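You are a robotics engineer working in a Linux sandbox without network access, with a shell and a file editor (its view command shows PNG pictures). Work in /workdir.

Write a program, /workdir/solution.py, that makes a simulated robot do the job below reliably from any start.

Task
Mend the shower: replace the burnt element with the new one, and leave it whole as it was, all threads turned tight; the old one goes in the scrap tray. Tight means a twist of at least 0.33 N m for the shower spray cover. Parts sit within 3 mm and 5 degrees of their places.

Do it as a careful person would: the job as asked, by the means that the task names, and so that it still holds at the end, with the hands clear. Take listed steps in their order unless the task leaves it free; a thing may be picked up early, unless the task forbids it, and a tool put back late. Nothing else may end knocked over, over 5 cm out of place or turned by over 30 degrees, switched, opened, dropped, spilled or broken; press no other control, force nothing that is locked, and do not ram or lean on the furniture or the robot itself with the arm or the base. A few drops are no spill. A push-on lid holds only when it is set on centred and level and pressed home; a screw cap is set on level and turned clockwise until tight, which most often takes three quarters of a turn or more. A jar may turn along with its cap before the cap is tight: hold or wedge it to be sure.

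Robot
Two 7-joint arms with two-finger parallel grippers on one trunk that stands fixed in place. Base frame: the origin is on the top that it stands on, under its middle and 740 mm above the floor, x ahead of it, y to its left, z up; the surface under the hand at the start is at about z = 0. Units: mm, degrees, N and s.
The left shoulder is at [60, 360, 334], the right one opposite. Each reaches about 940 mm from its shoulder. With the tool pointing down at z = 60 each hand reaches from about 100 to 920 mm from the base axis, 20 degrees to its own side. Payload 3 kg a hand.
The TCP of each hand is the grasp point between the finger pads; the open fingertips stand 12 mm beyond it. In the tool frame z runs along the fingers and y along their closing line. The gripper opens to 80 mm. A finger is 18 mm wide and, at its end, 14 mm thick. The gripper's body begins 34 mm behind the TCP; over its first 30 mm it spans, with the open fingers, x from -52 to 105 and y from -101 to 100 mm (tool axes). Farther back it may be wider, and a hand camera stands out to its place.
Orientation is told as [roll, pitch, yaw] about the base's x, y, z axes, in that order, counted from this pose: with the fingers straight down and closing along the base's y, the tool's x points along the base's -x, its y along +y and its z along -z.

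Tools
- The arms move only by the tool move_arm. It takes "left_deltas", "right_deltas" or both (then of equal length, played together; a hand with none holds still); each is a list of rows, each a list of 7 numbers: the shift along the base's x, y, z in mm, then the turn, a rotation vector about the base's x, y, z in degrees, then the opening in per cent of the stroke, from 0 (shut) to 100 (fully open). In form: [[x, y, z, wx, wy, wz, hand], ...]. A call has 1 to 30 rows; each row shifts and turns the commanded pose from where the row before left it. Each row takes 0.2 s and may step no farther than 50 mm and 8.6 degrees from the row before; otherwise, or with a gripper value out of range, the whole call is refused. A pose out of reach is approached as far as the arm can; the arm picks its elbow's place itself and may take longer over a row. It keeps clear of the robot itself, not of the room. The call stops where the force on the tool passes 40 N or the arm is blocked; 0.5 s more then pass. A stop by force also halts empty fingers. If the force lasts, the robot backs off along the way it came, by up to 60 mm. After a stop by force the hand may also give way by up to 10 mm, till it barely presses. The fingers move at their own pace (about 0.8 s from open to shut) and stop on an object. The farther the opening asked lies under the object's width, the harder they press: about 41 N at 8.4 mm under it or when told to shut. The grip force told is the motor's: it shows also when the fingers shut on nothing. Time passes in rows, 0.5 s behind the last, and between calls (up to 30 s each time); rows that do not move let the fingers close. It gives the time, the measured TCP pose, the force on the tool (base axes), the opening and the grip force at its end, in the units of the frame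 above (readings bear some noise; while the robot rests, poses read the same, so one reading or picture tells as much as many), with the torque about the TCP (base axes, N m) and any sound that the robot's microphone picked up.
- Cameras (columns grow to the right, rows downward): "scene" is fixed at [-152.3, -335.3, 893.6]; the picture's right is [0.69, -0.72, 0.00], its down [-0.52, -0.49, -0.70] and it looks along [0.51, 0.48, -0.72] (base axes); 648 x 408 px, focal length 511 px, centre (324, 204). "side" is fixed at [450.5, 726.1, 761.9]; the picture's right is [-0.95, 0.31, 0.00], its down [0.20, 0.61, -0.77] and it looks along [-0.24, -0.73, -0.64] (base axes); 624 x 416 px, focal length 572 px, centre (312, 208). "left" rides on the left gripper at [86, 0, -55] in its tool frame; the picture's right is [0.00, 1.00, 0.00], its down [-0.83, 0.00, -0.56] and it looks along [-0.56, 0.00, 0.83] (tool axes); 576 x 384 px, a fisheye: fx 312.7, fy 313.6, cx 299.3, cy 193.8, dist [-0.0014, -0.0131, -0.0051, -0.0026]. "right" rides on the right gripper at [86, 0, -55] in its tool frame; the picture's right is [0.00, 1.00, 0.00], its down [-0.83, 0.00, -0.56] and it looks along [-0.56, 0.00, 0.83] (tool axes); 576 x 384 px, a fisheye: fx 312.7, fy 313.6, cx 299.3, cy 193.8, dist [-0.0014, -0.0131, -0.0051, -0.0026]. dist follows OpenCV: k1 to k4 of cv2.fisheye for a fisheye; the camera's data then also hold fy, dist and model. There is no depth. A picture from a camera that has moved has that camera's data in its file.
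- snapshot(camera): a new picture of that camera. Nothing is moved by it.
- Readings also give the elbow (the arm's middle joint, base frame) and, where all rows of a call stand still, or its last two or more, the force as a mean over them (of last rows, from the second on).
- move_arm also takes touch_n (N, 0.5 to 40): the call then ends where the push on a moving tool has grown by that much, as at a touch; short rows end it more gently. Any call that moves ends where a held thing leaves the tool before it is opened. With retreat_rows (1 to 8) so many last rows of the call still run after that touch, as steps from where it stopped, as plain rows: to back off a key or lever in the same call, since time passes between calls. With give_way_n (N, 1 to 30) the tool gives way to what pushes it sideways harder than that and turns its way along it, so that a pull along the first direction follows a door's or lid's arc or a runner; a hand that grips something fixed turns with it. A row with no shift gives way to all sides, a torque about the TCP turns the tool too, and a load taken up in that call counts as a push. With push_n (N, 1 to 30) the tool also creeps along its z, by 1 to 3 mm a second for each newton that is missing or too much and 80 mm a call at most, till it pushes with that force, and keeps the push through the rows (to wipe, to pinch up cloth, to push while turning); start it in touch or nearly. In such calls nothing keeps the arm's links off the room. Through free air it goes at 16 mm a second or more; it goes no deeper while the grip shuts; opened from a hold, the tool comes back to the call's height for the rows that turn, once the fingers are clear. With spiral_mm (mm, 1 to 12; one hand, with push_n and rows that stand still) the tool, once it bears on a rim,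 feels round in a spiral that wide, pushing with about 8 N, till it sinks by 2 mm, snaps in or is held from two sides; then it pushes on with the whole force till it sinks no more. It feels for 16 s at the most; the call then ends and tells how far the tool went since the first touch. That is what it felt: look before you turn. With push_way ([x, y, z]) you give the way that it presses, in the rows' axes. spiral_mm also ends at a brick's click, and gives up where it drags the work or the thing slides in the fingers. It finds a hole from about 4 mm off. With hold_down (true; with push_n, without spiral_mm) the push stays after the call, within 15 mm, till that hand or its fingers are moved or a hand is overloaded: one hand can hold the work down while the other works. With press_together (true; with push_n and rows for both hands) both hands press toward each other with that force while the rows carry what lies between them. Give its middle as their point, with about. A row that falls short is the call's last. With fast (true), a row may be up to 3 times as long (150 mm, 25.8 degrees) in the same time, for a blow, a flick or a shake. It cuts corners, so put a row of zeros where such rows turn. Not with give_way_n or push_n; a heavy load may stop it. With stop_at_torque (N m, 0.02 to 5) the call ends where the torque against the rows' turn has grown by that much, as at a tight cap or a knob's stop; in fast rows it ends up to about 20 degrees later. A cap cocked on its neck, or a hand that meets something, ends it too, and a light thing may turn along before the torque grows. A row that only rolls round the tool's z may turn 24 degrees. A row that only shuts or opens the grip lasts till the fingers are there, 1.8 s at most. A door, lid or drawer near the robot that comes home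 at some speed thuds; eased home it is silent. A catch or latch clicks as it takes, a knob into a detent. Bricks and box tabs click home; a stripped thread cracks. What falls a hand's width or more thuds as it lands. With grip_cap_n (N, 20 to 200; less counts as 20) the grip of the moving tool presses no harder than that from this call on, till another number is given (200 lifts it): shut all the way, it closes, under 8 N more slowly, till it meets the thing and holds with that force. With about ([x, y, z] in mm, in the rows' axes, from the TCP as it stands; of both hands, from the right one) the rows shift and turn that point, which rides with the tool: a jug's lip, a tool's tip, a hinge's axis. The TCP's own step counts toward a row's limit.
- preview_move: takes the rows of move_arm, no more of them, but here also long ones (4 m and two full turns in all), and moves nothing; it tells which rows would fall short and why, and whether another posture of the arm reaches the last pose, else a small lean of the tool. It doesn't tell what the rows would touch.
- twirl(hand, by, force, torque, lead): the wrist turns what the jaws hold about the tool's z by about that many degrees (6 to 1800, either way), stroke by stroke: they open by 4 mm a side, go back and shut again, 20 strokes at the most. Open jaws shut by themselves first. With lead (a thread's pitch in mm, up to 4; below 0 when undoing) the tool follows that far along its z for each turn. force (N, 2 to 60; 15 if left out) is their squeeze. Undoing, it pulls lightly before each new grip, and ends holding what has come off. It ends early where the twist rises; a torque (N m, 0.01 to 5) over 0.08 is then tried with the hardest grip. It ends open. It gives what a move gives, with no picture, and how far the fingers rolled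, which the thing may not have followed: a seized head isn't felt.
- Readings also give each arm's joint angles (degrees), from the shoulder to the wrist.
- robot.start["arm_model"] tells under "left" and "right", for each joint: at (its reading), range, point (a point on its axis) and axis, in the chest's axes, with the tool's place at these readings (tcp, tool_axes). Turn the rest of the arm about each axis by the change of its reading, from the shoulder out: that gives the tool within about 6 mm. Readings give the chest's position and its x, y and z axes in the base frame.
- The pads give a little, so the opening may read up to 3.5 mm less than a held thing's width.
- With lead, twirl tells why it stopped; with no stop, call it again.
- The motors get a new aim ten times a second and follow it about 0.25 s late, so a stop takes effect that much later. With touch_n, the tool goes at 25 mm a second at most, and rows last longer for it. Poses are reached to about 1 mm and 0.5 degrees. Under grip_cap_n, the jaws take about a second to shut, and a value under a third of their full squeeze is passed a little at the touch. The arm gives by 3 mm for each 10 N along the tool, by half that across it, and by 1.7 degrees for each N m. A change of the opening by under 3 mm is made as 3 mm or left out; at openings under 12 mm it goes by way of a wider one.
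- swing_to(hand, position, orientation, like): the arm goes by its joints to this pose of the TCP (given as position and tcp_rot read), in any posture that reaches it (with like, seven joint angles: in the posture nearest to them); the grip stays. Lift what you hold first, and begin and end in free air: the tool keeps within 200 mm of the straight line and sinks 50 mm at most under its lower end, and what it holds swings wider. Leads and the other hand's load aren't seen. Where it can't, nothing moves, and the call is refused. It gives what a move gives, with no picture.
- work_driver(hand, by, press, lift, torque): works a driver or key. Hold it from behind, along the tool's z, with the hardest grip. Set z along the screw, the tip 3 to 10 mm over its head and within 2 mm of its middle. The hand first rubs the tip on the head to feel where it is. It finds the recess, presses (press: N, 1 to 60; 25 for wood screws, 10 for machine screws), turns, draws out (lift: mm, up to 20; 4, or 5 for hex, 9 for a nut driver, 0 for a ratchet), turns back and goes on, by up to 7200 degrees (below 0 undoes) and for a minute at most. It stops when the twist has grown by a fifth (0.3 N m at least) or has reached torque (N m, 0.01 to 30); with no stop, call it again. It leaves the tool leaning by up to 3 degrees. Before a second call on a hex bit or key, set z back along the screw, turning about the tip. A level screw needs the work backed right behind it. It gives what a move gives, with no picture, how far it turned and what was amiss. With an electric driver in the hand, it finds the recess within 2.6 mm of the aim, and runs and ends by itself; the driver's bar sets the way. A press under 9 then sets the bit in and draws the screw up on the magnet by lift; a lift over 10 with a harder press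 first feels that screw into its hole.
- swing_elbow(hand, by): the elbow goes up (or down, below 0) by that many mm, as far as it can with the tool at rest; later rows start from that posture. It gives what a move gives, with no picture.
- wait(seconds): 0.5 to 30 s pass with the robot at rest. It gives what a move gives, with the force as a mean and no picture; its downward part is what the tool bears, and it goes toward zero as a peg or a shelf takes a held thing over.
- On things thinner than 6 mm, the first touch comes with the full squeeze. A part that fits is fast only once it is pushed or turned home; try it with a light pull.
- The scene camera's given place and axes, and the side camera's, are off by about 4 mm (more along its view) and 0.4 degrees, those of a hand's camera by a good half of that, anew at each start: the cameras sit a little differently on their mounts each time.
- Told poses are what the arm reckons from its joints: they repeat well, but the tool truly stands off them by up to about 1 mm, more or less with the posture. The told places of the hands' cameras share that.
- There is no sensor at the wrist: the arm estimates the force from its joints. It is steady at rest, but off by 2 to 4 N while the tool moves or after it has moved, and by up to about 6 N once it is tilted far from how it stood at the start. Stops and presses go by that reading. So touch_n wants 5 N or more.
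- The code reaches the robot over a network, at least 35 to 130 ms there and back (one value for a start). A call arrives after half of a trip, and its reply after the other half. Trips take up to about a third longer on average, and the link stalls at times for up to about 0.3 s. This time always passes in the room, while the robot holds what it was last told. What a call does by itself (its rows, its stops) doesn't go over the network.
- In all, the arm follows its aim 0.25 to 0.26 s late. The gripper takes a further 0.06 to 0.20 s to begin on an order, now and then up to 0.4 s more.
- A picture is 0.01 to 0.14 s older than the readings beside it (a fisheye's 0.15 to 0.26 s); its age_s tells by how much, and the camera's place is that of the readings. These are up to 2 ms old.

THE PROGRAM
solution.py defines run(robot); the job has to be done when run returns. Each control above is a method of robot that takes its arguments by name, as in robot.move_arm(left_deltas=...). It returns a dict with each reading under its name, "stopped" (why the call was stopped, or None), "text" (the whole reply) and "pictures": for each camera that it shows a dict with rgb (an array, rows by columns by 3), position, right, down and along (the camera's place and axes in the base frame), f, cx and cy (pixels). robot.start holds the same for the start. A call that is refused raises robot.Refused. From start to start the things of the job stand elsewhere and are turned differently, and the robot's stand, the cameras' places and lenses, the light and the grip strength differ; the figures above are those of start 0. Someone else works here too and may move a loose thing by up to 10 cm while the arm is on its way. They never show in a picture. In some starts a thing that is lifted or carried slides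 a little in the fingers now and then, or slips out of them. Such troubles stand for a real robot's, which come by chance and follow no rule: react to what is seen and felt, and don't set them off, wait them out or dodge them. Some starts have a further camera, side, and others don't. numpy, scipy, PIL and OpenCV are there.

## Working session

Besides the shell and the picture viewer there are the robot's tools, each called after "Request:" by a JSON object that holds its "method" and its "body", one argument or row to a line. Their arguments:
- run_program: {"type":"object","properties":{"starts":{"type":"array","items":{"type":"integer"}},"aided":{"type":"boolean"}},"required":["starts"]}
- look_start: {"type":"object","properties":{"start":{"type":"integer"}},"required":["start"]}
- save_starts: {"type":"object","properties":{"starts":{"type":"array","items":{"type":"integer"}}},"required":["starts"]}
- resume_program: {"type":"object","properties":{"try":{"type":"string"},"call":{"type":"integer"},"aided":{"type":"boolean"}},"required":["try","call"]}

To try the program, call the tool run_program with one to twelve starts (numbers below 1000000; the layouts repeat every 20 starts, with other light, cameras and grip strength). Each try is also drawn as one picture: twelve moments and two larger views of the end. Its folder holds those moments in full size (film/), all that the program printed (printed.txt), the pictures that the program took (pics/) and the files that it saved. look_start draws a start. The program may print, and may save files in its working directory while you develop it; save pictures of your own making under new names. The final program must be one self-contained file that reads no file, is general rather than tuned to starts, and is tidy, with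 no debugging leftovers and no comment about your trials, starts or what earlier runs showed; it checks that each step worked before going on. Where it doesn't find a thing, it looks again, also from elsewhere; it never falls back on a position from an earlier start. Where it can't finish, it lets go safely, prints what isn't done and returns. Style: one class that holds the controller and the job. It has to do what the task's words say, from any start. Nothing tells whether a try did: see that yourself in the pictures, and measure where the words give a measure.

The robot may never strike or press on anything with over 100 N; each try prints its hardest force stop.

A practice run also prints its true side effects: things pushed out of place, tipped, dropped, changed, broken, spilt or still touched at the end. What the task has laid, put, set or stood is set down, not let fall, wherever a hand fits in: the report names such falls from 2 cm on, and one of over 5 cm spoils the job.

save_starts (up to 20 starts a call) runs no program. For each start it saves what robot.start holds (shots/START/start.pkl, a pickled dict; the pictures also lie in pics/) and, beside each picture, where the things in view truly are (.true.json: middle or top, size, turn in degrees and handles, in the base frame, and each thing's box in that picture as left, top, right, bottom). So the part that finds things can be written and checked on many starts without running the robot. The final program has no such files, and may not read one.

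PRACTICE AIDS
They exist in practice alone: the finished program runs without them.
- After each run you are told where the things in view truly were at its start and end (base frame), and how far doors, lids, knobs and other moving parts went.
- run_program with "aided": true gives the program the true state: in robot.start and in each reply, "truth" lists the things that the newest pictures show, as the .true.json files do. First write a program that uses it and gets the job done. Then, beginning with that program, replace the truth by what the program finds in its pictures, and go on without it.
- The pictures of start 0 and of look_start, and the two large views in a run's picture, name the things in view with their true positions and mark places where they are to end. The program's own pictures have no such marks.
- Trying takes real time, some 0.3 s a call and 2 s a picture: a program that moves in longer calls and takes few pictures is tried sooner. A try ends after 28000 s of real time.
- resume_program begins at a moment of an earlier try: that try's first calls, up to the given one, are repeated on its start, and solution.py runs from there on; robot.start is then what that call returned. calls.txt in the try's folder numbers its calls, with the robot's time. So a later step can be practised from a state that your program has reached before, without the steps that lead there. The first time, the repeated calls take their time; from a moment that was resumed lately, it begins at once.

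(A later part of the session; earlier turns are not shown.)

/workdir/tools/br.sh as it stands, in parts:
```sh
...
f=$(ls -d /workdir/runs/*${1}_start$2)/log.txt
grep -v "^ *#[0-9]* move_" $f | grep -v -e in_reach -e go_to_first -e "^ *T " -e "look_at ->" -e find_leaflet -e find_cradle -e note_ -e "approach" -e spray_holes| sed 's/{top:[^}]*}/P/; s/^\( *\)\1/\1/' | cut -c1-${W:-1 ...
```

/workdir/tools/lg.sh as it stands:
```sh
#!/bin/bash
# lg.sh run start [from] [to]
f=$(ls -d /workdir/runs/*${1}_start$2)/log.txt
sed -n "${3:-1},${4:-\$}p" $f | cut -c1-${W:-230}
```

```bash
cd /workdir; W=200 tools/lg.sh 025 1 | grep -v -e "^ *T " -e in_reach -e go_to_first -e "look_at ->" | sed 's/{top:[^}]*}/P/; s/^\( *\)\1/\1/; s/ J\[[^]]*\]//; s/move_ //' | sed -n 60,330p
```

```text
   find_lying -> ([302.0 -248.7 11.1], [0.84 0.55 -0.00])
   look_at(left, [302.0 -248.7 11.1], 170, slant=25)
     #30 l n2  t41 [314.8,-251.6,137.3] [-0.1,1.0,-13.9] F[0.1,-0.7,-0.4] w0.0 g31.2 
     #31 l n1  t42 [314.0,-252.2,108.8] [0.1,0.9,-14.0] F[0.7,0.2,-0.8] w0.0 g30.9 
    #32 l n2  t43 [314.3,-251.9,108.8] [0.1,0.9,-14.0] F[0.74,0.15,-1.02] w0.0 g30.5 
    #33 snap left
   find_lying((<view>, <view>), pale, [302.0 -248.7 11.1])
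    outline ([301.6 -247.6 9.4 37.5 -0.00], 0.33)
    outline ([301.2 -247.3 9.6 38.5 -0.00], 0.33)
    outline ([303.4 -247.8 14.5 33.8 8.9], 0.26)
   find_lying -> ([301.6 -247.6 9.4], [0.79 0.61 -0.00])
  locate_element -> ([301.6 -247.6 9.4], [0.79 0.61 -0.00])
  stand_by(left)
   #34 l n7  t46 [313.8,-251.2,393.9] [0.1,0.9,-14.0] F[-0.1,-0.2,-0.7] w0.0 g30.6 
   #35 l n26  t52 [399.1,561.0,393.6] [0.1,0.1,-10.1] F[0.0,-0.8,0.2] w0.0 g31.1 
  calibrate(right)
   spray_holes(<view>, [274.6 -0.72 154.0]) -> [275.0 -4.5 156.0]
   look_at(right, [274.6 -0.72 154.0], 135, slant=30, yaw=214.14)
     #37 r n24  t58 [253.4,-6.6,393.8] [-0.1,-3.7,-165.9] F[0.7,-0.7,0.5] w0.0 g30.1 
     #38 r n4  t60 [253.7,-7.0,221.9] [-0.1,-3.8,-165.8] F[0.6,-0.4,1.0] w0.0 g30.3 
    #39 r n2  t61 [253.6,-7.1,221.9] [-0.1,-3.7,-165.8] F[0.65,-0.55,1.31] w0.0 g29.8 
    #40 snap right
   spray_holes(<view>, [274.6 -0.72 154.0]) -> [274.2 2.9 154.4]
   look_at(right, [274.6 -0.72 154.0], 135, slant=30, yaw=104.14)
     #42 r n12  t64 [268.9,20.3,221.9] [0.0,-4.1,104.1] F[0.5,-0.8,0.0] w0.0 g29.7 
    #43 r n2  t65 [269.0,20.4,222.0] [0.0,-4.1,104.3] F[0.59,-0.66,0.05] w0.0 g29.3 
    #44 snap right
   spray_holes(<view>, [274.6 -0.72 154.0]) -> [278.5 -0.06 154.7]
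   look_at(right, [274.6 -0.72 154.0], 135, slant=30, yaw=-5.86)
     #46 r n12  t69 [296.4,4.8,222.0] [0.1,-4.2,13.8] F[-1.6,0.6,0.0] w0.0 g29.7 
    #47 r n2  t70 [296.2,4.9,222.0] [0.1,-4.2,14.0] F[-1.47,0.54,-0.09] w0.0 g29.8 
    #48 snap right
   spray_holes(<view>, [274.6 -0.72 154.0]) -> [275.6 -4.2 154.7]
   fit_mount(((<view>, [275.0 -4.5 156.0]), (<view>, [274.2 2.9 154.4]), (<view>, [278.5 -0.06 154.7]), (<view>, [275.6 -4.2 154.7])), 154.00) -> ([3.8 -0.07 0.65 -0.04 0.11 0.00], [275.0 -0.62], 0
  note_surroundings()
   find_leaflet((<view>, <view>)) -> {centre:[610.0 48.0],yaw:0,half:[100.0 230.0],top:270,rounding:0.00,slope:2.00,wall:inf}
   find_cradle((<view>, <view>), [275.0 -0.62]) -> {plate:{centre:[275.0 -0.62],yaw:0.00,half:[64.0 86.0],top:15,rounding:0.00,slope:None,wall:inf},cheeks:{centre:[275.0 -0.62],yaw:0.00,half:[42.0 
   note_tray((<view>, <view>))
    find_board((<view>, <view>), red, (50, 60), 28) -> ([259.9 183.9], 0)
   note_tray -> True
   find_board((<view>, <view>), wood, (25, 50), 14, ({centre:[275.0 -0.62],yaw:0.00,half:[64.0 86.0],top:15,rounding:0.00,slope:None,wall:inf})) -> ([244.1 -175.9], 0)
 take_off(cover, 143)
  unscrew_cover()
   grip_on_shower(cover)
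    over_shower(176, None)
     #49 r n12  t75 [274.4,-0.9,221.3] [-0.2,0.2,104.2] F[0.6,-0.7,1.0] w79.8 g0.2 
     #50 r n2  t76 [274.6,-1.2,176.1] [-0.2,0.2,104.1] F[0.3,-0.2,1.9] w79.8 g0.0 
     #51 r n2  t77 [275.5,-0.2,175.8] [0.3,-0.1,104.1] F[-0.2,-0.3,1.6] w79.8 g0.0 
     #52 r n2  t78 [274.3,-0.0,175.9] [-0.2,0.1,104.1] F[-0.3,-0.6,1.2] w79.8 g0.0 
     #53 r n2  t79 [275.4,-1.3,175.8] [0.3,-0.1,104.1] F[-1.3,-0.4,0.8] w79.8 g0.1 
    approach(right, [275.0 -0.62 146.0])
     #54 r n8 touch_n=9 t81 [275.0,-0.8,145.7] [0.3,-0.1,104.1] F[0.5,0.8,2.5] w79.8 g0.1 
    approach -> True
    #55 r n2  t82 [274.8,-0.9,145.7] [-0.2,0.1,104.1] F[0.4,0.0,1.9] w79.8 g0.1 
    #56 r n2  t83 [274.8,-0.9,146.6] [-0.2,0.1,104.1] F[0.2,0.2,1.7] w79.8 g0.2 
    #57 r n2  t84 [275.6,-0.5,145.6] [0.3,-0.1,104.1] F[0.2,-0.2,0.8] w79.8 g0.1 
    grip(right, 57)
     #58 r n3 grip_cap_n=200 t86 [274.6,-0.6,145.4] [0.4,-0.1,104.1] F[-2.44,-1.63,1.87] w56.7 g39.8 
    grip -> True
   twirl(by=-1500, force=40, lead=-2)
    #59 twirl r n0 by=-1500 force=40 lead=-2 t159 [274.5,-0.0,150.1] [0.2,-0.4,-115.0] F[0.3,-0.9,0.93] w71.5 g0.0 {'fingers rolled': -861.0,'strokes': 7}
   twirl(by=-1500, force=40, lead=-2)
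    #60 twirl r n0 by=-1500 force=40 lead=-2 t190 [274.5,-0.3,157.5] [0.3,0.2,-115.2] F[-0.2,-0.9,-1.7] w56.4 g40.6 {'stopped': 'it has come off its thread and is still h
   grip(right, 57)
    #61 r n3 grip_cap_n=200 t192 [274.5,-0.4,157.5] [0.3,0.2,-115.2] F[-0.22,-0.9,-1.71] w56.4 g40.0 
   grip -> True
  lift_off(cover, 143)
   #62 r n4  t193 [274.5,-0.4,169.4] [0.3,0.2,-115.2] F[-0.8,0.6,-2.1] w56.4 g39.9 
   #63 r n5  t195 [274.1,-0.2,217.6] [0.3,0.2,-115.2] F[-0.4,-0.1,-1.9] w56.4 g40.2 
  park(cover)
    #65 r n19  t200 [420.3,119.9,218.1] [0.1,0.0,98.7] F[-0.4,-0.2,-0.4] w56.4 g40.3 
    #66 r n3  t201 [420.0,120.4,84.3] [0.1,0.0,98.6] F[-0.6,-1.1,0.4] w56.4 g39.9 
   touch_down(right, 59)
    approach(right, [420.0 120.0 63.0])
     #67 r n6 touch_n=9 t202 [420.3,120.2,63.2] [0.1,0.0,98.6] F[0.6,-0.2,0.1] w56.4 g40.4 
    approach -> True
    press(right, 49, 5)
     #68 r n3  t204 [420.3,120.2,63.5] [0.1,0.0,98.6] F[0.61,-0.23,0.13] w56.4 g39.9 
     #69 r n3  t205 [420.0,120.3,61.9] [0.1,0.0,98.6] F[0.04,-0.28,0.69] w56.4 g40.1 
     #70 r n3  t206 [420.0,120.3,60.6] [0.1,0.0,98.6] F[1.02,0.1,0.56] w56.4 g39.6 
     #71 r n3  t208 [420.1,120.3,58.9] [0.1,0.0,98.6] F[0.61,0.03,0.36] w56.4 g40.5 
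     #72 r n3  t209 [420.1,120.5,58.7] [0.1,0.1,98.6] F[0.11,-0.06,2.26] w56.4 g39.7 
     #73 r n3  t210 [420.0,120.8,58.4] [0.1,0.3,98.6] F[-0.72,-0.32,5.05] w56.4 g39.4 
     #74 r n3  t211 [420.2,121.3,58.2] [0.0,0.4,98.6] F[-0.9,0.8,8.69] w56.4 g40.5 
    press -> (8.56, False)
    #75 r n2  t212 [420.6,121.7,58.3] [0.1,0.1,98.6] F[-0.1,-1.2,1.3] w56.4 g39.7 
   touch_down -> 58.20
   #76 r n2  t214 [420.5,121.8,58.3] [0.1,0.2,98.1] F[-0.35,-0.99,0.74] w80.1 g0.1 
   note_part(cover, [420.5 121.8])
   #77 r n1  t214 [420.2,121.1,98.9] [0.1,0.1,98.1] F[-0.1,-0.3,-1.0] w80.1 g0.1 
 take_off(strainer, 140)
  grip_on_shower(strainer)
   over_shower(175.50, None)
    #78 r n2  t215 [419.9,121.9,175.5] [0.1,0.1,98.1] F[0.5,-0.9,-0.5] w74.9 g0.0 
    #79 r n5  t217 [275.4,-0.9,174.7] [-0.2,-0.2,104.4] F[1.0,0.2,1.9] w74.9 g0.0 
    #80 r n2  t218 [274.8,-0.4,176.1] [0.1,0.4,103.9] F[0.5,0.9,1.6] w74.9 g0.2 
    #81 r n2  t219 [274.8,0.2,175.7] [-0.1,-0.1,104.4] F[0.5,0.4,0.8] w74.9 g0.0 
    #82 r n2  t220 [275.4,-0.9,174.6] [-0.1,-0.1,103.9] F[-0.2,0.6,1.0] w74.9 g0.1 
   approach(right, [275.0 -0.62 145.5])
    #83 r n8 touch_n=9 t223 [275.4,-1.0,145.1] [-0.1,-0.1,103.9] F[0.5,-0.5,0.9] w74.9 g0.1 
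   approach -> True
   #84 r n2  t224 [274.5,-0.7,145.0] [-0.1,-0.1,103.8] F[0.3,-0.1,0.9] w74.9 g0.1 
   #85 r n2  t225 [275.3,-1.0,145.0] [-0.1,-0.1,104.4] F[0.0,-0.8,1.4] w74.9 g0.1 
   #86 r n2  t226 [274.9,-0.2,146.1] [0.2,0.4,104.4] F[-0.3,0.1,0.4] w74.9 g0.1 
   grip(right, 49)
    #87 r n3 grip_cap_n=200 t227 [275.1,-0.3,146.1] [0.2,0.4,104.4] F[-0.31,0.13,0.37] w47.3 g39.5 
   grip -> True
  lift_off(strainer, 140)
   #88 r n4  t229 [275.2,0.3,158.4] [0.2,0.4,104.4] F[0.1,0.2,-0.4] w47.3 g39.9 
   #89 r n1  t230 [275.0,0.0,169.7] [0.2,0.4,104.4] F[-0.8,-0.5,-0.9] w47.3 g40.1 
  park(strainer)
    #91 r n10  t233 [499.1,-320.1,170.3] [0.2,-0.3,49.8] F[0.8,0.1,-0.1] w47.3 g39.1 
    #92 r n3  t235 [499.9,-320.3,38.9] [0.2,-0.3,49.8] F[0.6,-0.8,-0.3] w47.3 g39.6 
   touch_down(right, 13.50)
    approach(right, [500.0 -320.0 17.5])
     #93 r n6 touch_n=9 t237 [500.1,-320.9,18.1] [0.2,-0.3,49.8] F[-0.4,-1.0,0.7] w47.3 g39.6 
    approach -> True
    press(right, 3.50, 5)
     #94 r n3  t239 [500.1,-320.9,18.2] [0.2,-0.3,49.8] F[-0.3,-1.02,0.69] w47.3 g39.1 
     #95 r n3  t240 [499.6,-320.9,16.7] [0.2,-0.3,49.8] F[-0.36,-1.05,0.1] w47.3 g39.5 
     #96 r n3  t241 [499.8,-320.9,15.1] [0.2,-0.3,49.8] F[-0.35,-1.61,0.95] w47.3 g39.9 
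     #97 r n3  t242 [500.0,-320.8,14.3] [0.1,-0.2,49.8] F[-0.41,-0.82,1.44] w47.3 g39.5 
     #98 r n3  t244 [500.0,-320.8,14.2] [0.1,-0.1,49.7] F[-1.58,-0.36,5.62] w47.3 g39.7 
     #99 r n3  t245 [500.0,-320.8,14.2] [0.1,-0.1,49.8] F[0.1,-0.98,7.49] w47.3 g39.5 
    press -> (6.80, False)
    #100 r n2  t246 [499.7,-321.8,14.9] [0.2,-0.3,49.8] F[-0.1,-0.3,-0.8] w47.3 g40.0 
   touch_down -> 14.20
   #101 r n2  t247 [499.8,-321.7,14.9] [0.2,-0.3,49.8] F[-0.1,-0.22,-0.65] w80.1 g0.1 
   note_part(strainer, [499.8 -321.7])
   #102 r n1  t248 [498.8,-321.0,54.5] [0.2,-0.3,49.8] F[0.1,-0.8,-1.5] w80.1 g0.0 
 take_off(chamber, 133)
  grip_on_shower(chamber)
   over_shower(162, None)
    #103 r n3  t250 [500.0,-320.4,177.3] [0.1,-0.3,49.7] F[0.5,-0.4,-0.3] w69.9 g0.1 
    #104 r n10  t253 [275.7,-0.4,176.6] [-0.4,0.1,104.5] F[0.0,-1.2,0.1] w69.9 g0.1 
    #105 r n1  t254 [276.1,-0.2,161.8] [-0.1,0.1,104.3] F[-1.0,-1.4,1.2] w69.9 g0.1 
    #106 r n2  t255 [274.9,-0.2,162.1] [-0.1,0.1,104.3] F[-0.8,-1.3,0.4] w69.9 g0.0 
    #107 r n2  t256 [274.8,-1.3,161.9] [0.3,-0.1,103.8] F[-0.6,-1.1,0.1] w69.9 g0.1 
    #108 r n2  t257 [275.0,-0.3,161.9] [-0.1,0.1,104.3] F[-0.7,-1.8,-0.2] w69.9 g0.0 
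   approach(right, [275.0 -0.62 132.0])
    #109 r n8 touch_n=9 t259 [275.6,-0.2,131.0] [-0.1,0.1,104.3] F[0.0,-1.1,1.2] w69.9 g0.2 
   approach -> True
   #110 r n2  t260 [274.6,-0.8,132.5] [-0.1,0.1,104.3] F[0.3,-0.8,0.8] w69.9 g0.2 
   #111 r n2  t261 [274.6,-0.8,132.4] [-0.1,0.1,103.8] F[0.5,-0.3,0.9] w69.9 g0.2 
   #112 r n2  t262 [275.7,-0.0,131.4] [0.4,-0.1,104.3] F[0.2,-0.5,0.8] w69.9 g0.1 
   grip(right, 43.50)
    #113 r n3 grip_cap_n=200 t264 [274.6,-0.5,131.2] [0.5,-0.2,104.2] F[-2.43,-0.19,0.68] w42.1 g39.8 
   grip -> True
  lift_off(chamber, 133)
   #114 r n4  t265 [275.9,0.1,144.0] [0.4,-0.3,104.2] F[0.7,-0.5,-0.1] w42.1 g40.1 {'heard': 'pop'}
   #115 r n5  t267 [276.1,-0.3,196.2] [0.4,-0.3,104.2] F[-1.0,-0.1,-0.4] w42.1 g39.9 
  park(chamber)
    #117 r n5  t269 [419.1,-100.7,196.0] [-0.1,-0.1,80.9] F[-0.7,-0.4,-1.1] w42.1 g40.0 
    #118 r n3  t271 [418.9,-100.2,72.1] [-0.1,-0.1,80.9] F[-0.3,-0.3,-0.9] w42.1 g40.1 
   touch_down(right, 47)
    approach(right, [420.0 -100.0 51.0])
     #119 r n6 touch_n=9 t273 [419.5,-100.2,51.1] [-0.1,-0.1,80.9] F[0.5,0.3,1.8] w42.1 g40.1 
    approach -> True
    press(right, 37, 5)
     #120 r n3  t274 [419.5,-100.3,51.2] [-0.1,-0.1,80.9] F[0.48,0.36,1.71] w42.1 g39.7 
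     #121 r n3  t276 [419.7,-100.4,49.5] [-0.1,-0.1,80.9] F[1.14,-0.31,0.74] w42.1 g39.9 
     #122 r n3  t277 [419.7,-100.4,48.4] [-0.1,-0.1,80.9] F[1.77,-0.56,1.01] w42.1 g39.7 
     #123 r n3  t278 [419.4,-101.3,46.5] [0.0,-0.2,80.9] F[-0.04,-0.21,0.93] w42.1 g39.8 
     #124 r n3  t279 [419.5,-101.3,46.5] [0.0,-0.1,80.9] F[-0.31,-0.86,2.93] w42.1 g40.4 
     #125 r n3  t281 [419.7,-101.2,46.4] [0.2,-0.1,81.0] F[-1.47,-2.16,8.52] w42.1 g39.9 
    press -> (6.81, False)
    #126 r n2  t282 [418.3,-101.7,46.7] [0.0,-0.1,80.9] F[-0.4,-0.3,1.6] w42.1 g40.0 
   touch_down -> 46.40
   #127 r n2  t283 [419.1,-102.1,46.6] [-0.5,-0.1,80.9] F[-0.24,-0.59,1.02] w80.1 g0.1 
   note_part(chamber, [419.1 -102.1])
   #128 r n1  t284 [418.3,-101.4,86.1] [-0.6,-0.1,80.9] F[-0.2,-1.4,-1.1] w80.1 g0.0 
 scrap_old_element()
  grip_on_shower(element)
   over_shower(155, None)
    #129 r n2  t285 [418.9,-101.9,170.0] [-0.1,-0.2,80.9] F[0.5,-0.1,-0.5] w48.1 g0.0 
    #130 r n5  t287 [274.4,-0.7,170.4] [0.4,0.1,103.8] F[-0.3,-0.9,-0.5] w48.1 g0.1 
    #131 r n1  t288 [275.8,-0.9,155.1] [0.4,0.1,103.7] F[1.1,-0.5,1.6] w48.1 g0.1 
    #132 r n2  t289 [274.5,-0.8,155.3] [0.0,0.3,104.2] F[0.3,-0.6,1.0] w48.1 g0.0 
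    #133 r n2  t290 [274.4,-0.9,155.3] [-0.3,-0.1,104.2] F[0.5,-0.6,0.6] w48.1 g0.0 
    #134 r n2  t291 [275.7,0.0,154.1] [0.2,-0.4,104.2] F[-0.4,-0.5,-0.2] w48.1 g0.1 
   approach(right, [275.0 -0.62 125.0])
    #135 r n8 touch_n=9 t293 [275.8,-0.2,123.9] [0.2,-0.4,104.2] F[-0.8,0.0,1.3] w48.1 g0.0 
   approach -> True
   #136 r n2  t294 [275.5,-0.7,125.0] [0.0,0.3,104.2] F[0.0,0.1,1.3] w48.1 g0.0 
   #137 r n2  t295 [274.5,-0.5,124.7] [0.0,0.3,104.2] F[-0.2,0.4,1.5] w48.1 g0.1 
   #138 r n2  t296 [275.6,-0.6,125.8] [0.2,-0.4,103.7] F[-0.8,1.1,0.7] w48.1 g0.0 
   grip(right, 22)
    #139 r n3 grip_cap_n=200 t298 [275.1,-0.5,125.6] [0.2,-0.4,103.7] F[-1.52,0.75,0.42] w22.4 g40.5 {'heard': 'pop'}
   grip -> True
  lift_off(element, 97)
   #140 r n4  t299 [274.5,-1.0,125.8] [0.4,-0.4,103.8] F[-2.1,-0.1,0.0] w22.4 g40.2 {'stopped': 'stopped in row 2 (right hand): the force on the tool passed its limit
   #141 r n3  t300 [275.1,-0.9,152.7] [0.2,-0.4,103.7] F[0.9,0.3,-0.5] w22.4 g40.0 {'heard': 'pop'}
  lay_down([259.9 183.9 0.00], 4)
    #143 r n15  t304 [269.6,186.7,152.4] [-0.2,-25.0,-164.8] F[0.9,0.2,1.7] w22.1 g40.3 
    #144 r n2  t305 [270.4,187.5,86.9] [-0.1,-24.9,-164.9] F[1.1,-0.2,1.5] w22.1 g39.8 
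  lay_down -> 41.88
  #145 r n2  t306 [270.1,187.2,86.5] [-0.1,-25.0,-164.9] F[0.84,-0.25,0.6] w22.1 g40.0 
  #146 snap right
  touch_down(right, 41.88)
   approach(right, [270.1 186.6 45.9])
    #147 r n11 touch_n=9 t309 [270.2,187.4,45.7] [-0.1,-25.0,-164.9] F[0.0,0.3,2.4] w22.1 g39.9 
   approach -> True
   press(right, 31.88, 5)
    #148 r n3  t310 [270.2,187.4,46.0] [-0.1,-25.0,-164.9] F[-0.03,0.23,2.35] w22.1 g39.8 
    #149 r n3  t312 [270.2,187.1,44.7] [-0.1,-25.0,-164.9] F[0.74,0.05,2.27] w22.1 g40.0 
    #150 r n3  t313 [270.2,187.1,42.9] [-0.1,-25.0,-164.9] F[0.11,0.31,1.88] w22.1 g39.9 
    #151 r n3  t314 [270.3,187.2,42.7] [-0.1,-25.0,-164.9] F[-0.04,0.07,4.45] w22.1 g40.0 
    #152 r n3  t315 [270.4,187.2,42.7] [-0.2,-25.0,-164.9] F[-0.28,0.21,9.12] w22.1 g39.6 
   press -> (6.77, False)
   #153 r n2  t316 [270.4,187.2,42.7] [-0.1,-25.0,-164.9] F[0.1,0.2,2.5] w22.1 g40.5 
  touch_down -> 42.70
  #154 r n2  t318 [270.4,187.2,42.7] [-0.1,-25.0,-164.9] F[0.17,0.29,2.01] w45.2 g0.1 
  #155 r n1  t319 [286.6,191.5,79.4] [-0.1,-24.9,-165.0] F[0.1,2.4,0.4] w45.2 g0.0 
  look_at(right, [259.9 183.9 0.00], 200)
    #157 r n2  t320 [287.0,191.7,125.0] [0.0,-25.0,-164.9] F[1.1,0.0,0.7] w45.2 g0.1 
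    #158 r n5  t322 [192.1,166.2,125.5] [0.0,14.2,-165.2] F[0.1,-0.6,-0.2] w45.2 g0.2 
   #159 r n2  t322 [192.2,166.5,125.5] [0.1,14.0,-165.1] F[0.5,-0.33,-0.31] w45.2 g0.0 
   #160 snap right
 socket_yaw()
  look_at(right, [275.0 -0.62 92.0], 130, slant=20, yaw=104.11)
    #162 r n1  t324 [192.2,165.9,150.5] [0.0,14.0,-165.1] F[-1.1,-0.4,-0.2] w45.2 g0.0 
    #163 r n14  t327 [266.1,32.9,150.3] [0.0,5.7,104.2] F[-0.4,1.1,0.7] w45.2 g0.1 
   #164 r n2  t328 [266.1,32.7,150.2] [0.0,5.8,104.4] F[-0.43,0.75,1.61] w45.2 g0.1 
   #165 snap right
  find_pair(<view>, <(384, 576)>, [275.0 -0.62 92.0], R(-180;0,0), 4) -> ([-0.40 0.00], 90.00, 0.98)
 socket_yaw -> 90.00
 plug_in_element(90.00)
  fetch_element()
   stand_by(right)
    #166 r n6  t330 [266.4,33.3,393.9] [0.0,5.7,104.4] F[0.2,0.1,-0.5] w45.2 g0.0 
    #167 r n16  t335 [401.1,-559.0,393.9] [-0.1,0.1,9.9] F[-0.5,-0.3,-0.6] w45.2 g0.1 
   locate_element(left)
    look_at(left, [301.6 -247.6 11.5], 200)
      #169 l n27  t341 [370.2,-260.2,393.6] [-0.1,13.7,-9.9] F[-0.1,1.4,0.9] w0.0 g31.3 
      #170 l n6  t343 [370.7,-260.2,137.6] [-0.1,14.0,-10.1] F[-0.5,0.4,1.1] w0.0 g30.3 
     #171 l n2  t344 [370.2,-260.1,137.3] [-0.1,14.0,-10.1] F[-0.91,0.65,0.66] w0.0 g30.6 
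     #172 snap left
    find_lying((<view>), pale, [301.6 -247.6 9.4], reach=100)
     outline ([301.1 -247.0 8.5 37.4 -0.00], 0.41)
     outline ([301.1 -247.0 8.9 37.5 0.00], 0.41)
     outline ([301.2 -247.0 8.5 37.5 -0.00], 0.41)
    find_lying -> ([301.2 -247.0 8.5], [0.79 0.61 -0.00])
    look_at(left, [301.2 -247.0 8.5], 170, slant=25)
      #174 l n2  t346 [314.8,-248.7,137.7] [-0.3,0.9,-10.3] F[1.0,0.9,0.5] w0.0 g31.2 
      #175 l n1  t347 [315.1,-249.4,106.0] [0.2,1.0,-10.3] F[0.3,0.7,-0.3] w0.0 g31.1 
     #176 l n2  t348 [315.0,-249.1,105.8] [0.2,1.0,-10.3] F[0.08,0.45,-0.34] w0.0 g31.1 
     #177 snap left
    find_lying((<view>, <view>), pale, [301.2 -247.0 8.5])
     outline ([301.2 -247.1 10.1 37.7 0.01], 0.34)
     outline ([301.2 -247.1 10.1 37.5 0.00], 0.34)
     outline ([301.2 -247.1 10.2 37.6 0.01], 0.34)
    find_lying -> ([301.2 -247.1 10.1], [0.79 0.61 0.00])
   locate_element -> ([301.2 -247.1 10.1], [0.79 0.61 0.00])
   choose_grip(left, [301.2 -247.1 10.1], [0.79 0.61 0.00], True)
   choose_grip -> (([309.5 -240.7 14.6], R(-142;0,-0)), 42, 22)
   grip_element(left, [301.2 -247.1 10.1], [0.79 0.61 0.00], (([309.5 -240.7 14.6], R(-142;0,-0)), 42, 22))
    #179 l n17  t354 [309.6,-241.0,106.3] [-0.2,0.0,-142.1] F[0.6,0.0,0.1] w41.9 g0.0 
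    #180 l n2  t355 [309.2,-241.3,42.9] [-0.2,0.0,-142.0] F[-0.3,0.8,1.3] w41.9 g0.1 
    #181 l n2  t356 [309.3,-240.0,42.7] [-0.2,0.0,-142.4] F[0.0,0.2,0.8] w41.9 g0.0 
    #182 l n2  t357 [310.1,-241.1,42.9] [0.1,-0.4,-142.4] F[1.2,0.7,0.7] w41.9 g0.1 
    #183 l n2  t358 [309.4,-240.7,42.6] [0.2,0.3,-142.5] F[1.1,0.7,0.2] w41.9 g0.0 
    #184 l n2  t359 [309.4,-240.7,42.6] [0.2,0.3,-142.4] F[1.13,0.66,0.18] w41.9 g0.0 
    #185 snap left
    find_lying((<view>), pale, [301.2 -247.1 10.1], reach=8)
     outline ([288.4 -260.9 11.5 38.6 0.00], 0.19)
     outline ([288.8 -260.7 11.6 38.5 0.36], 0.19)
     outline ([296.2 -253.8 14.2 32.2 27.7], 0.32)
    find_lying -> ([296.2 -253.8 14.2], [0.75 0.47 0.46])
    approach(left, [309.5 -240.7 14.6])
     #186 l n8 touch_n=9 t362 [308.6,-240.6,13.8] [0.2,0.3,-142.5] F[-0.5,-0.7,0.9] w41.9 g0.1 
    approach -> True
```

```bash
cd /workdir; W=200 tools/lg.sh 025 1 | grep -v -e "^ *T " -e in_reach -e go_to_first -e "look_at ->" -e outline | sed 's/{top:[^}]*}/P/; s/^\( *\)\1/\1/; s/ J\[[^]]*\]//; s/move_ //' | sed -n 318,640p | cut -c1-170 | awk '!/n2  t/ || /snap|heard|stopp/'
```

```text
    #191 snap left
    grip(left, 22)
     #192 l n3 grip_cap_n=200 t368 [308.9,-240.1,14.5] [0.5,-0.1,-142.4] F[-0.15,0.2,0.74] w21.3 g40.5 
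    grip -> True
    #193 l n4  t369 [309.6,-240.7,42.7] [0.5,0.0,-142.5] F[0.2,0.1,-1.4] w21.3 g40.4 
   grip_element -> ([-10.5 0.00 4.5], [1.00 0.00 -0.00])
  fetch_element -> ([-10.5 0.00 4.5], [1.00 0.00 -0.00])
  pass_element(([-10.5 0.00 4.5], [1.00 0.00 -0.00]))
    #195 l n4  t371 [309.0,-240.0,215.8] [0.4,-0.1,-142.4] F[0.1,-0.2,-0.4] w21.3 g40.4 
    #196 l n13  t374 [419.6,11.0,215.5] [-0.2,-44.9,-89.7] F[0.2,0.6,1.0] w21.3 g40.5 
   #200 r n13  t381 [419.8,-72.7,394.2] [45.2,0.0,0.0] F[2.3,-2.7,0.7] w45.2 g0.3 
   #201 r n3  t382 [418.9,-72.9,292.2] [45.3,-0.1,0.1] F[1.5,-2.7,2.1] w45.2 g0.1 
   #207 snap left
   approach(right, [420.0 -8.8 228.8])
    #208 r n8 touch_n=9 t390 [419.5,-8.7,228.9] [44.7,0.1,0.0] F[1.2,-2.5,1.5] w45.2 g0.0 
   approach -> True
   grip(right, 22)
    #209 r n3 grip_cap_n=200 t392 [419.5,-8.9,229.2] [45.2,-0.1,0.0] F[1.44,-1.33,2.52] w22.1 g39.5 
   grip -> True
   #211 l n1  t394 [419.9,31.3,237.1] [0.7,-44.9,-90.3] F[0.9,0.5,1.4] w79.8 g0.0 
   #212 l n1  t395 [419.5,46.4,223.3] [0.6,-45.1,-90.3] F[-0.5,0.7,0.8] w79.8 g0.1 
  measure_pins()
   #213 r n1  t396 [419.7,-9.2,228.7] [45.2,-0.1,0.1] F[1.07,-1.58,0.99] w22.1 g40.3 
   #215 snap left
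   find_pair(<view>, <(384, 576)>, [419.7 16.3 203.3], R(0;45,0), 10) -> ([0.40 0.52], 78.46, 0.53)
   #216 r n12  t400 [419.9,-9.4,228.8] [-0.1,-45.0,90.1] F[2.4,-1.4,1.3] w21.8 g39.7 
   #218 snap left
   find_pair(<view>, <(384, 576)>, [419.8 16.1 203.4], R(90;45,-0), 10) -> ([1.80 1.60], 88.09, 0.52)
   #219 r n12  t404 [419.3,-9.2,228.6] [-45.1,-0.3,180.0] F[1.7,-1.4,0.9] w21.8 g40.5 
   #221 snap left
   find_pair(<view>, <(384, 576)>, [419.2 16.3 203.2], R(180;45,0), 10) -> ([0.60 3.4], 76.51, 0.52)
  measure_pins -> ([0.46 1.90 0.00], 81.02)
  stand_by(left)
   #223 l n3  t408 [419.8,88.5,394.3] [0.6,-44.9,-90.2] F[1.2,1.0,1.0] w79.8 g0.2 
   #224 l n16  t413 [401.3,559.7,394.4] [-0.2,-0.3,-9.9] F[-0.1,-0.4,-1.0] w79.8 g0.1 
  over_shower(144, 171.02, [0.46 1.90 0.00])
   #225 r n7  t415 [274.7,0.9,229.1] [0.2,0.0,171.0] F[0.0,0.0,0.3] w21.8 g39.9 
  #231 snap right
  lower_in(element, 34)
   approach(right, [274.8 1.33 137.0])
    #232 r n2 touch_n=9 t421 [274.1,1.8,137.0] [0.1,-0.1,171.0] F[-0.9,0.0,0.2] w21.6 g40.2 
   approach -> True
   press(right, 117, 6)
    #233 r n3  t423 [274.1,1.8,137.1] [0.1,-0.1,171.0] F[-0.95,-0.04,0.16] w21.6 g39.6 
    #234 r n3  t424 [274.1,1.8,136.2] [0.1,-0.1,171.0] F[-0.65,0.01,0.34] w21.6 g40.2 
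    #235 r n3  t425 [274.0,1.8,134.4] [0.1,-0.1,171.0] F[-0.49,-0.68,0.4] w21.6 g39.7 
    #236 r n3  t426 [274.1,1.9,132.6] [0.1,-0.1,171.0] F[-0.09,-0.46,0.68] w21.6 g40.3 
    #237 r n3  t428 [274.1,1.8,131.2] [0.1,-0.1,171.0] F[-0.68,-0.23,0.99] w21.6 g40.1 
    #238 r n3  t429 [274.2,1.4,129.6] [0.1,-0.1,171.0] F[-0.76,-0.24,0.55] w21.6 g40.0 
    #239 r n3  t430 [274.2,1.6,128.2] [0.1,-0.1,171.0] F[0.13,0.51,2.24] w21.6 g40.6 
    #240 r n3  t431 [274.4,1.7,127.8] [0.0,-0.1,171.0] F[-0.33,-0.68,5.82] w21.6 g39.8 
    #241 r n3  t433 [274.5,1.9,127.6] [0.1,-0.1,171.0] F[-1.25,-1.97,9.39] w21.6 g40.5 
   press -> (9.23, False)
   press(right, 117, 34)
    #242 r n3  t434 [274.5,1.9,127.6] [0.1,-0.1,171.0] F[-1.23,-1.93,9.25] w21.6 g40.5 
    #243 r n3  t435 [274.6,2.0,127.5] [0.1,-0.1,171.0] F[-2.03,-2.88,12.06] w21.6 g39.8 
    #244 r n3  t436 [274.6,0.6,126.8] [-0.7,-0.4,171.0] F[-3.28,-9.94,15.38] w21.8 g40.0 {'heard': 'snap'}
   press -> (6.13, True)
  lower_in -> True
  feel_top(element)
   #247 r n1  t439 [274.1,0.4,167.2] [-0.2,-0.3,171.0] F[-0.1,0.1,0.0] w49.9 g0.1 
   #248 r n4  t441 [274.9,-0.6,167.1] [-0.1,-0.3,171.0] F[-0.16,0.74,0.48] w0.0 g30.4 
   touch_down(right, 145)
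    approach(right, [275.0 -0.62 149.0])
     #249 r n5 touch_n=9 t442 [274.8,-0.3,149.1] [-0.1,-0.3,171.0] F[-0.6,-0.3,2.1] w0.0 g31.2 
    approach -> True
    press(right, 135, 5)
     #250 r n3  t444 [274.7,-0.3,149.3] [-0.1,-0.3,171.0] F[-0.53,-0.31,2.08] w0.0 g30.8 
     #251 r n3  t445 [274.7,0.0,147.7] [-0.1,-0.3,171.0] F[-0.41,0.12,2.24] w0.0 g31.6 
     #252 r n3  t446 [274.8,-0.1,145.9] [-0.1,-0.3,171.0] F[-0.79,0.3,1.76] w0.0 g31.3 
     #253 r n3  t448 [274.6,-0.3,145.4] [-0.1,-0.3,171.0] F[-0.61,0.22,2.91] w0.0 g31.4 
     #254 r n3  t449 [274.6,-0.3,145.4] [-0.1,-0.3,171.0] F[-1.44,-0.94,7.07] w0.0 g31.2 
     #255 r n3  t450 [274.6,-0.2,145.4] [-0.1,-0.2,171.0] F[-2.21,-1.86,9.84] w0.0 g31.0 
    press -> (7.76, False)
   touch_down -> 145.40
   #257 r n1  t452 [274.4,0.0,165.9] [-0.2,-0.3,171.0] F[0.2,-0.5,-1.1] w0.0 g30.8 
  feel_top -> 0.40
 put_back(chamber, 133, push=36)
  pick_part(chamber)
   #258 r n1  t453 [274.4,0.0,165.7] [-0.1,-0.3,171.0] F[0.19,-0.5,-1.09] w80.1 g0.0 
   locate_part(chamber)
    look_at(right, [419.1 -102.1 55.0], 150, slant=20, yaw=80.82)
      #260 r n13  t457 [425.7,-62.6,165.2] [-0.1,-5.8,80.9] F[0.2,-0.1,0.3] w80.1 g0.1 
      #261 r n1  t458 [425.3,-62.1,150.3] [-0.2,-5.8,81.2] F[-0.3,-0.4,-0.6] w80.1 g0.1 
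     #263 snap right
    find_standing(<view>, P, [419.1 -102.1])
    find_standing -> [406.1 -100.9]
    note_part(chamber, [406.1 -100.9])
   locate_part -> [406.1 -100.9]
   #264 r n13  t462 [405.7,-101.3,149.5] [0.3,-0.3,-9.3] F[0.1,0.6,-0.4] w80.1 g0.1 
   approach(right, [406.1 -100.9 47.0])
    #269 r n8 touch_n=9 t469 [406.1,-101.0,46.9] [0.2,-0.1,-9.2] F[0.2,-1.2,0.9] w80.1 g0.1 
   approach -> True
   #271 snap right
   find_standing(<view>, P, [406.1 -100.9 47.0])
   find_standing -> [405.6 -100.6]
   grip(right, 43.50)
    #272 r n3 grip_cap_n=200 t472 [406.2,-101.1,47.1] [0.2,-0.1,-9.2] F[0.13,-1.26,1.04] w42.1 g40.2 
   grip -> True
   #274 r n1  t474 [405.7,-100.4,71.9] [0.2,-0.1,-9.2] F[0.8,0.0,-0.3] w80.1 g0.1 
   #275 r n1  t475 [406.3,-100.9,86.8] [0.2,-0.1,-9.2] F[-0.1,0.2,-0.5] w80.1 g0.1 
   #276 r n12  t478 [406.2,-100.7,86.9] [-0.2,0.1,81.0] F[0.4,-0.5,-0.2] w80.1 g0.0 
   #277 r n1  t479 [406.0,-101.0,71.3] [-0.2,0.1,80.8] F[-0.2,-0.3,1.5] w80.1 g0.1 
   approach(right, [406.1 -100.9 47.0])
    #281 r n7 touch_n=9 t484 [406.6,-100.8,46.3] [0.0,0.1,80.6] F[1.0,-1.0,0.2] w80.1 g0.1 
   approach -> True
   grip(right, 43.50)
    #285 r n3 grip_cap_n=200 t489 [406.5,-101.3,47.3] [-0.1,-0.4,81.1] F[1.0,-0.25,-0.51] w42.1 g39.9 
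   grip -> True
  pick_part -> 0.00
  over_shower(188, 104.11)
   #286 r n4  t491 [405.7,-100.6,202.1] [0.0,-0.4,81.0] F[0.7,-0.7,-0.7] w42.1 g39.7 
   #287 r n4  t492 [273.8,-0.5,202.7] [-0.2,0.2,104.1] F[0.9,-0.6,1.3] w42.1 g39.9 
   #288 r n1  t493 [274.3,0.0,187.5] [-0.2,0.1,104.0] F[-0.5,-0.2,0.1] w42.1 g38.9 
  lower_in(chamber, 36)
   approach(right, [275.0 -0.62 144.0])
    #292 r n11 touch_n=9 t499 [274.4,-0.6,144.0] [0.2,-0.1,104.0] F[0.6,-0.6,1.2] w42.1 g39.5 
   approach -> True
   press(right, 124, 6)
    #293 r n3  t500 [274.4,-0.6,144.0] [0.2,-0.1,104.0] F[0.6,-0.58,1.22] w42.1 g39.6 
    #294 r n3  t502 [274.2,-0.7,142.1] [0.3,-0.1,104.0] F[0.54,-0.33,1.14] w42.1 g39.6 
    #295 r n3  t503 [274.1,-0.6,141.2] [0.3,-0.1,104.0] F[0.43,-0.04,1.35] w42.1 g40.3 
    #296 r n3  t504 [274.2,-0.6,139.7] [0.3,-0.1,104.0] F[0.42,-0.31,1.59] w42.1 g39.3 
    #297 r n3  t505 [274.3,-0.6,137.9] [0.2,-0.1,104.0] F[0.42,-0.93,0.76] w42.1 g39.4 
    #298 r n3  t506 [274.0,-0.5,136.8] [0.2,-0.1,104.0] F[0.37,-1.87,0.77] w42.1 g39.9 
    #299 r n3  t508 [274.2,-0.2,135.1] [0.2,-0.2,104.0] F[0.26,-0.61,0.83] w42.1 g39.6 
    #300 r n3  t509 [274.3,-0.3,133.7] [0.2,-0.2,104.0] F[-0.07,0.67,2.0] w42.1 g39.4 
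    #301 r n3  t510 [274.5,-0.2,133.5] [0.1,-0.2,104.0] F[-1.03,0.32,6.49] w42.1 g39.8 
    #302 r n3  t511 [274.7,-0.3,133.5] [0.1,-0.3,104.0] F[-1.35,0.61,9.92] w42.1 g39.3 
   press -> (8.70, False)
   press(right, 124, 36)
    #303 r n3  t513 [274.8,-0.2,133.5] [0.1,-0.3,104.0] F[-1.23,0.55,9.87] w42.1 g39.7 
    #304 r n3  t514 [274.5,-0.1,133.5] [0.0,-0.2,104.0] F[-0.07,-0.29,12.34] w42.1 g40.3 
    #305 r n3  t515 [274.8,0.2,133.3] [0.1,-0.3,104.0] F[-2.87,-1.41,19.02] w42.1 g39.8 
    #306 r n3  t516 [274.6,0.5,133.2] [0.1,-0.2,104.0] F[-2.02,-2.99,21.67] w42.1 g39.6 
    #307 r n3  t518 [274.5,-0.1,132.0] [0.0,-0.3,104.1] F[-5.39,-3.31,25.64] w42.1 g39.8 {'heard': 'snap'}
   press -> (15.77, True)
  lower_in -> True
  feel_top(chamber)
   #310 r n1  t521 [274.1,-0.9,173.8] [0.0,-0.3,104.0] F[0.1,-0.8,-0.6] w80.1 g0.0 
   #311 r n4  t523 [274.5,-0.8,173.7] [0.0,-0.2,104.1] F[-0.33,-1.23,0.07] w0.0 g30.9 
   touch_down(right, 152)
    approach(right, [275.0 -0.62 156.0])
     #312 r n5 touch_n=9 t525 [274.4,-0.9,156.0] [0.0,-0.2,104.1] F[0.7,-0.9,0.8] w0.0 g31.1 
    approach -> True
    press(right, 142, 5)
     #313 r n3  t526 [274.4,-0.9,156.1] [0.0,-0.2,104.1] F[0.73,-0.88,0.82] w0.0 g30.9 
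     #314 r n3  t527 [274.1,-0.7,154.5] [0.0,-0.2,104.1] F[0.35,-0.59,0.95] w0.0 g31.1 
     #315 r n3  t528 [274.4,-0.7,152.9] [0.0,-0.2,104.1] F[0.65,-0.98,1.35] w0.0 g31.0 
     #316 r n3  t530 [274.5,-0.4,152.1] [0.0,-0.2,104.1] F[0.43,-1.54,3.21] w0.0 g30.7 
     #317 r n3  t531 [274.5,-0.3,152.0] [0.0,-0.2,104.1] F[-0.18,-2.56,7.07] w0.0 g30.6 
    press -> (6.25, False)
   touch_down -> 152.00
   #319 r n1  t533 [273.5,-0.5,171.9] [0.0,-0.2,104.0] F[-0.3,-0.2,-0.6] w0.0 g30.8 
  feel_top -> 0.00
 put_back(strainer, 140)
  pick_part(strainer)
   #320 r n1  t534 [273.7,-0.5,171.9] [0.0,-0.2,104.0] F[-0.39,-0.16,-0.46] w80.1 g0.1 
   locate_part(strainer)
    look_at(right, [499.8 -321.7 11.0], 150, slant=20, yaw=50.17)
      #322 r n10  t538 [526.0,-291.0,171.9] [0.0,-5.8,50.6] F[0.2,0.2,-0.9] w80.1 g0.1 
     #325 snap right
    find_standing(<view>, P, [499.8 -321.7])
    find_standing -> [499.8 -322.6]
    note_part(strainer, [499.8 -322.6])
   locate_part -> [499.8 -322.6]
   #326 r n13  t544 [500.4,-323.0,106.0] [-0.2,0.2,-40.2] F[-0.1,0.3,0.4] w80.1 g0.0 
   approach(right, [499.8 -322.6 13.5])
    #331 r n8 touch_n=9 t551 [499.2,-322.5,13.1] [-0.1,0.2,-39.9] F[0.0,0.9,2.0] w80.1 g0.1 
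   approach -> True
   #333 snap right
   find_standing(<view>, P, [499.8 -322.6 13.5])
   find_standing -> [498.6 -320.7]
   grip(right, 49)
    #334 r n3 grip_cap_n=200 t554 [499.2,-322.4,13.3] [0.1,-0.2,-39.9] F[0.0,0.29,1.75] w47.3 g40.2 
   grip -> True
   #336 r n1  t556 [499.0,-322.3,37.5] [0.1,-0.2,-39.9] F[0.7,0.4,0.4] w80.1 g0.0 
   #337 r n1  t557 [500.0,-322.7,38.8] [0.1,-0.2,-39.9] F[0.6,0.6,0.0] w80.1 g0.0 
   #338 r n12  t560 [501.2,-322.7,39.3] [0.0,0.1,50.5] F[0.5,1.0,-0.2] w80.1 g0.0 
   approach(right, [499.8 -322.6 13.5])
    #342 r n7 touch_n=9 t565 [500.6,-322.5,13.0] [0.2,-0.3,49.8] F[0.5,-0.4,1.0] w80.1 g0.0 
   approach -> True
   grip(right, 49)
    #346 r n3 grip_cap_n=200 t570 [500.6,-322.7,12.8] [-0.4,-0.1,49.8] F[0.35,0.21,1.14] w47.3 g39.8 
   grip -> True
  pick_part -> 0.00
  over_shower(161.50, 104.11)
   #347 r n4  t572 [500.3,-322.0,177.1] [-0.5,-0.1,49.8] F[1.5,-0.1,-0.3] w47.3 g39.7 
   #348 r n10  t575 [274.0,0.4,176.8] [0.1,-0.2,104.5] F[1.0,-0.5,-1.2] w47.3 g39.7 
   #349 r n1  t576 [274.9,-0.2,161.8] [0.1,-0.1,104.4] F[-0.4,-0.1,1.2] w47.3 g39.8 
  lower_in(strainer, 0)
   approach(right, [275.0 -0.62 157.5])
    #353 r n1 touch_n=9 t580 [275.2,-0.0,158.1] [-0.3,0.1,104.4] F[-0.2,-0.7,-0.1] w47.3 g39.7 
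   approach -> True
   press(right, 137.50, 6)
    #354 r n3  t581 [275.1,-0.1,158.1] [-0.3,0.1,104.4] F[-0.22,-0.68,-0.08] w47.3 g40.4 
    #355 r n3  t582 [275.0,-0.3,156.1] [-0.3,0.1,104.4] F[0.39,-0.48,1.04] w47.3 g39.5 
    #356 r n3  t583 [275.1,-0.2,154.8] [-0.3,0.1,104.4] F[0.11,-0.56,0.61] w47.3 g40.0 
    #357 r n3  t584 [275.0,-0.1,152.9] [-0.3,0.1,104.4] F[-0.35,-0.87,0.19] w47.3 g39.9 
    #358 r n3  t586 [275.2,-0.1,151.8] [-0.3,0.1,104.4] F[-0.89,-1.67,0.18] w47.3 g40.1 
    #359 r n3  t587 [275.2,-0.1,149.9] [-0.3,0.1,104.4] F[-0.98,-1.06,0.68] w47.3 g39.8 
    #360 r n3  t588 [275.2,-0.1,148.6] [-0.3,0.1,104.4] F[-0.56,-0.61,0.65] w47.3 g40.4 
    #361 r n3  t589 [275.1,-0.3,146.6] [-0.3,0.1,104.4] F[-0.95,0.04,1.42] w47.3 g39.8 
    #362 r n3  t591 [275.2,-0.1,145.5] [-0.3,0.1,104.4] F[-0.63,0.44,1.29] w47.3 g39.6 
    #363 r n3  t592 [275.1,0.0,144.6] [-0.4,0.0,104.4] F[-0.35,-0.72,3.77] w47.3 g40.3 
    #364 r n3  t593 [275.1,-0.1,144.6] [-0.4,0.0,104.4] F[-0.5,0.69,7.32] w47.3 g39.8 
   press -> (7.40, False)
  lower_in -> True
  feel_top(strainer)
   #367 r n1  t596 [274.9,0.0,177.2] [-0.4,0.0,104.4] F[0.3,-0.6,0.0] w80.1 g0.1 
   #368 r n4  t598 [274.9,-1.1,176.8] [-0.3,0.1,104.4] F[0.31,0.34,0.18] w0.0 g30.6 
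   touch_down(right, 155)
    approach(right, [275.0 -0.62 159.0])
     #369 r n5 touch_n=9 t600 [274.8,-0.4,159.1] [-0.3,0.1,104.4] F[-0.3,-0.6,1.4] w0.0 g30.8 
    approach -> True
    press(right, 145, 5)
     #370 r n3  t601 [274.7,-0.5,159.1] [-0.3,0.1,104.4] F[-0.24,-0.55,1.39] w0.0 g31.0 
     #371 r n3  t603 [274.7,-0.7,157.6] [-0.3,0.1,104.4] F[-0.79,-0.43,0.73] w0.0 g30.8 
     #372 r n3  t604 [274.8,-0.5,155.9] [-0.3,0.1,104.4] F[-0.44,-0.48,1.02] w0.0 g31.3 
     #373 r n3  t605 [274.8,-0.4,155.0] [-0.3,0.1,104.4] F[-0.78,-0.66,2.91] w0.0 g31.0 
     #374 r n3  t606 [274.8,-0.4,155.0] [-0.3,0.1,104.4] F[-1.69,-2.18,7.66] w0.0 g30.6 
    press -> (6.27, False)
   touch_down -> 155.00
   #376 r n1  t608 [275.0,-0.5,175.0] [-0.4,0.0,104.4] F[-1.1,-0.5,-0.3] w0.0 g30.7 
  feel_top -> 0.00
 screw_on_cover()
  pick_part(cover)
   #377 r n1  t610 [275.1,-0.5,174.8] [-0.3,0.1,104.4] F[-1.14,-0.6,-0.33] w79.8 g0.1 
   locate_part(cover)
    look_at(right, [420.5 121.8 67.0], 150, slant=20, yaw=98.13)
      #379 r n5  t612 [414.5,161.6,175.2] [0.4,-5.7,98.4] F[-0.2,-1.1,-0.4] w79.8 g0.0 
      #380 r n1  t613 [414.7,161.9,162.3] [0.2,-5.9,98.5] F[0.6,-0.3,0.3] w79.8 g0.1 
     #382 snap right
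    find_standing(<view>, P, [420.5 121.8])
    find_standing -> [420.5 122.0]
    note_part(cover, [420.5 122.0])
   locate_part -> [420.5 122.0]
   #383 r n13  t617 [419.8,121.6,163.0] [-0.1,-0.2,7.8] F[-0.2,0.6,0.8] w79.8 g0.0 
   approach(right, [420.5 122.0 59.0])
    #386 r n8 touch_n=9 t622 [420.3,122.6,59.1] [0.1,0.3,8.0] F[-0.3,-0.7,0.5] w79.8 g0.0 
   approach -> True
   #388 snap right
   find_standing(<view>, P, [420.5 122.0 59.0])
   find_standing -> [421.2 122.0]
   grip(right, 57)
    #389 r n3 grip_cap_n=200 t625 [420.3,122.5,59.0] [0.1,0.3,8.0] F[-0.28,-0.67,0.78] w56.4 g39.9 
   grip -> True
   #391 r n1  t627 [420.4,121.7,84.0] [0.1,0.2,8.0] F[-1.1,-0.3,0.2] w80.1 g0.2 
   #392 r n1  t628 [420.2,121.8,99.5] [0.1,0.2,8.0] F[0.2,0.4,-1.3] w80.1 g0.1 
   #393 r n12  t631 [420.8,122.3,98.4] [-0.1,0.2,98.2] F[-0.1,-1.0,0.6] w80.1 g0.0 
   #394 r n1  t631 [420.3,122.2,83.6] [-0.1,0.2,98.1] F[1.0,-0.7,1.4] w80.1 g0.2 
   approach(right, [420.5 122.0 59.0])
    #396 r n7 touch_n=9 t634 [420.6,122.3,59.4] [0.1,-0.3,98.1] F[-0.3,-0.1,1.0] w80.1 g0.1 
   approach -> True
```

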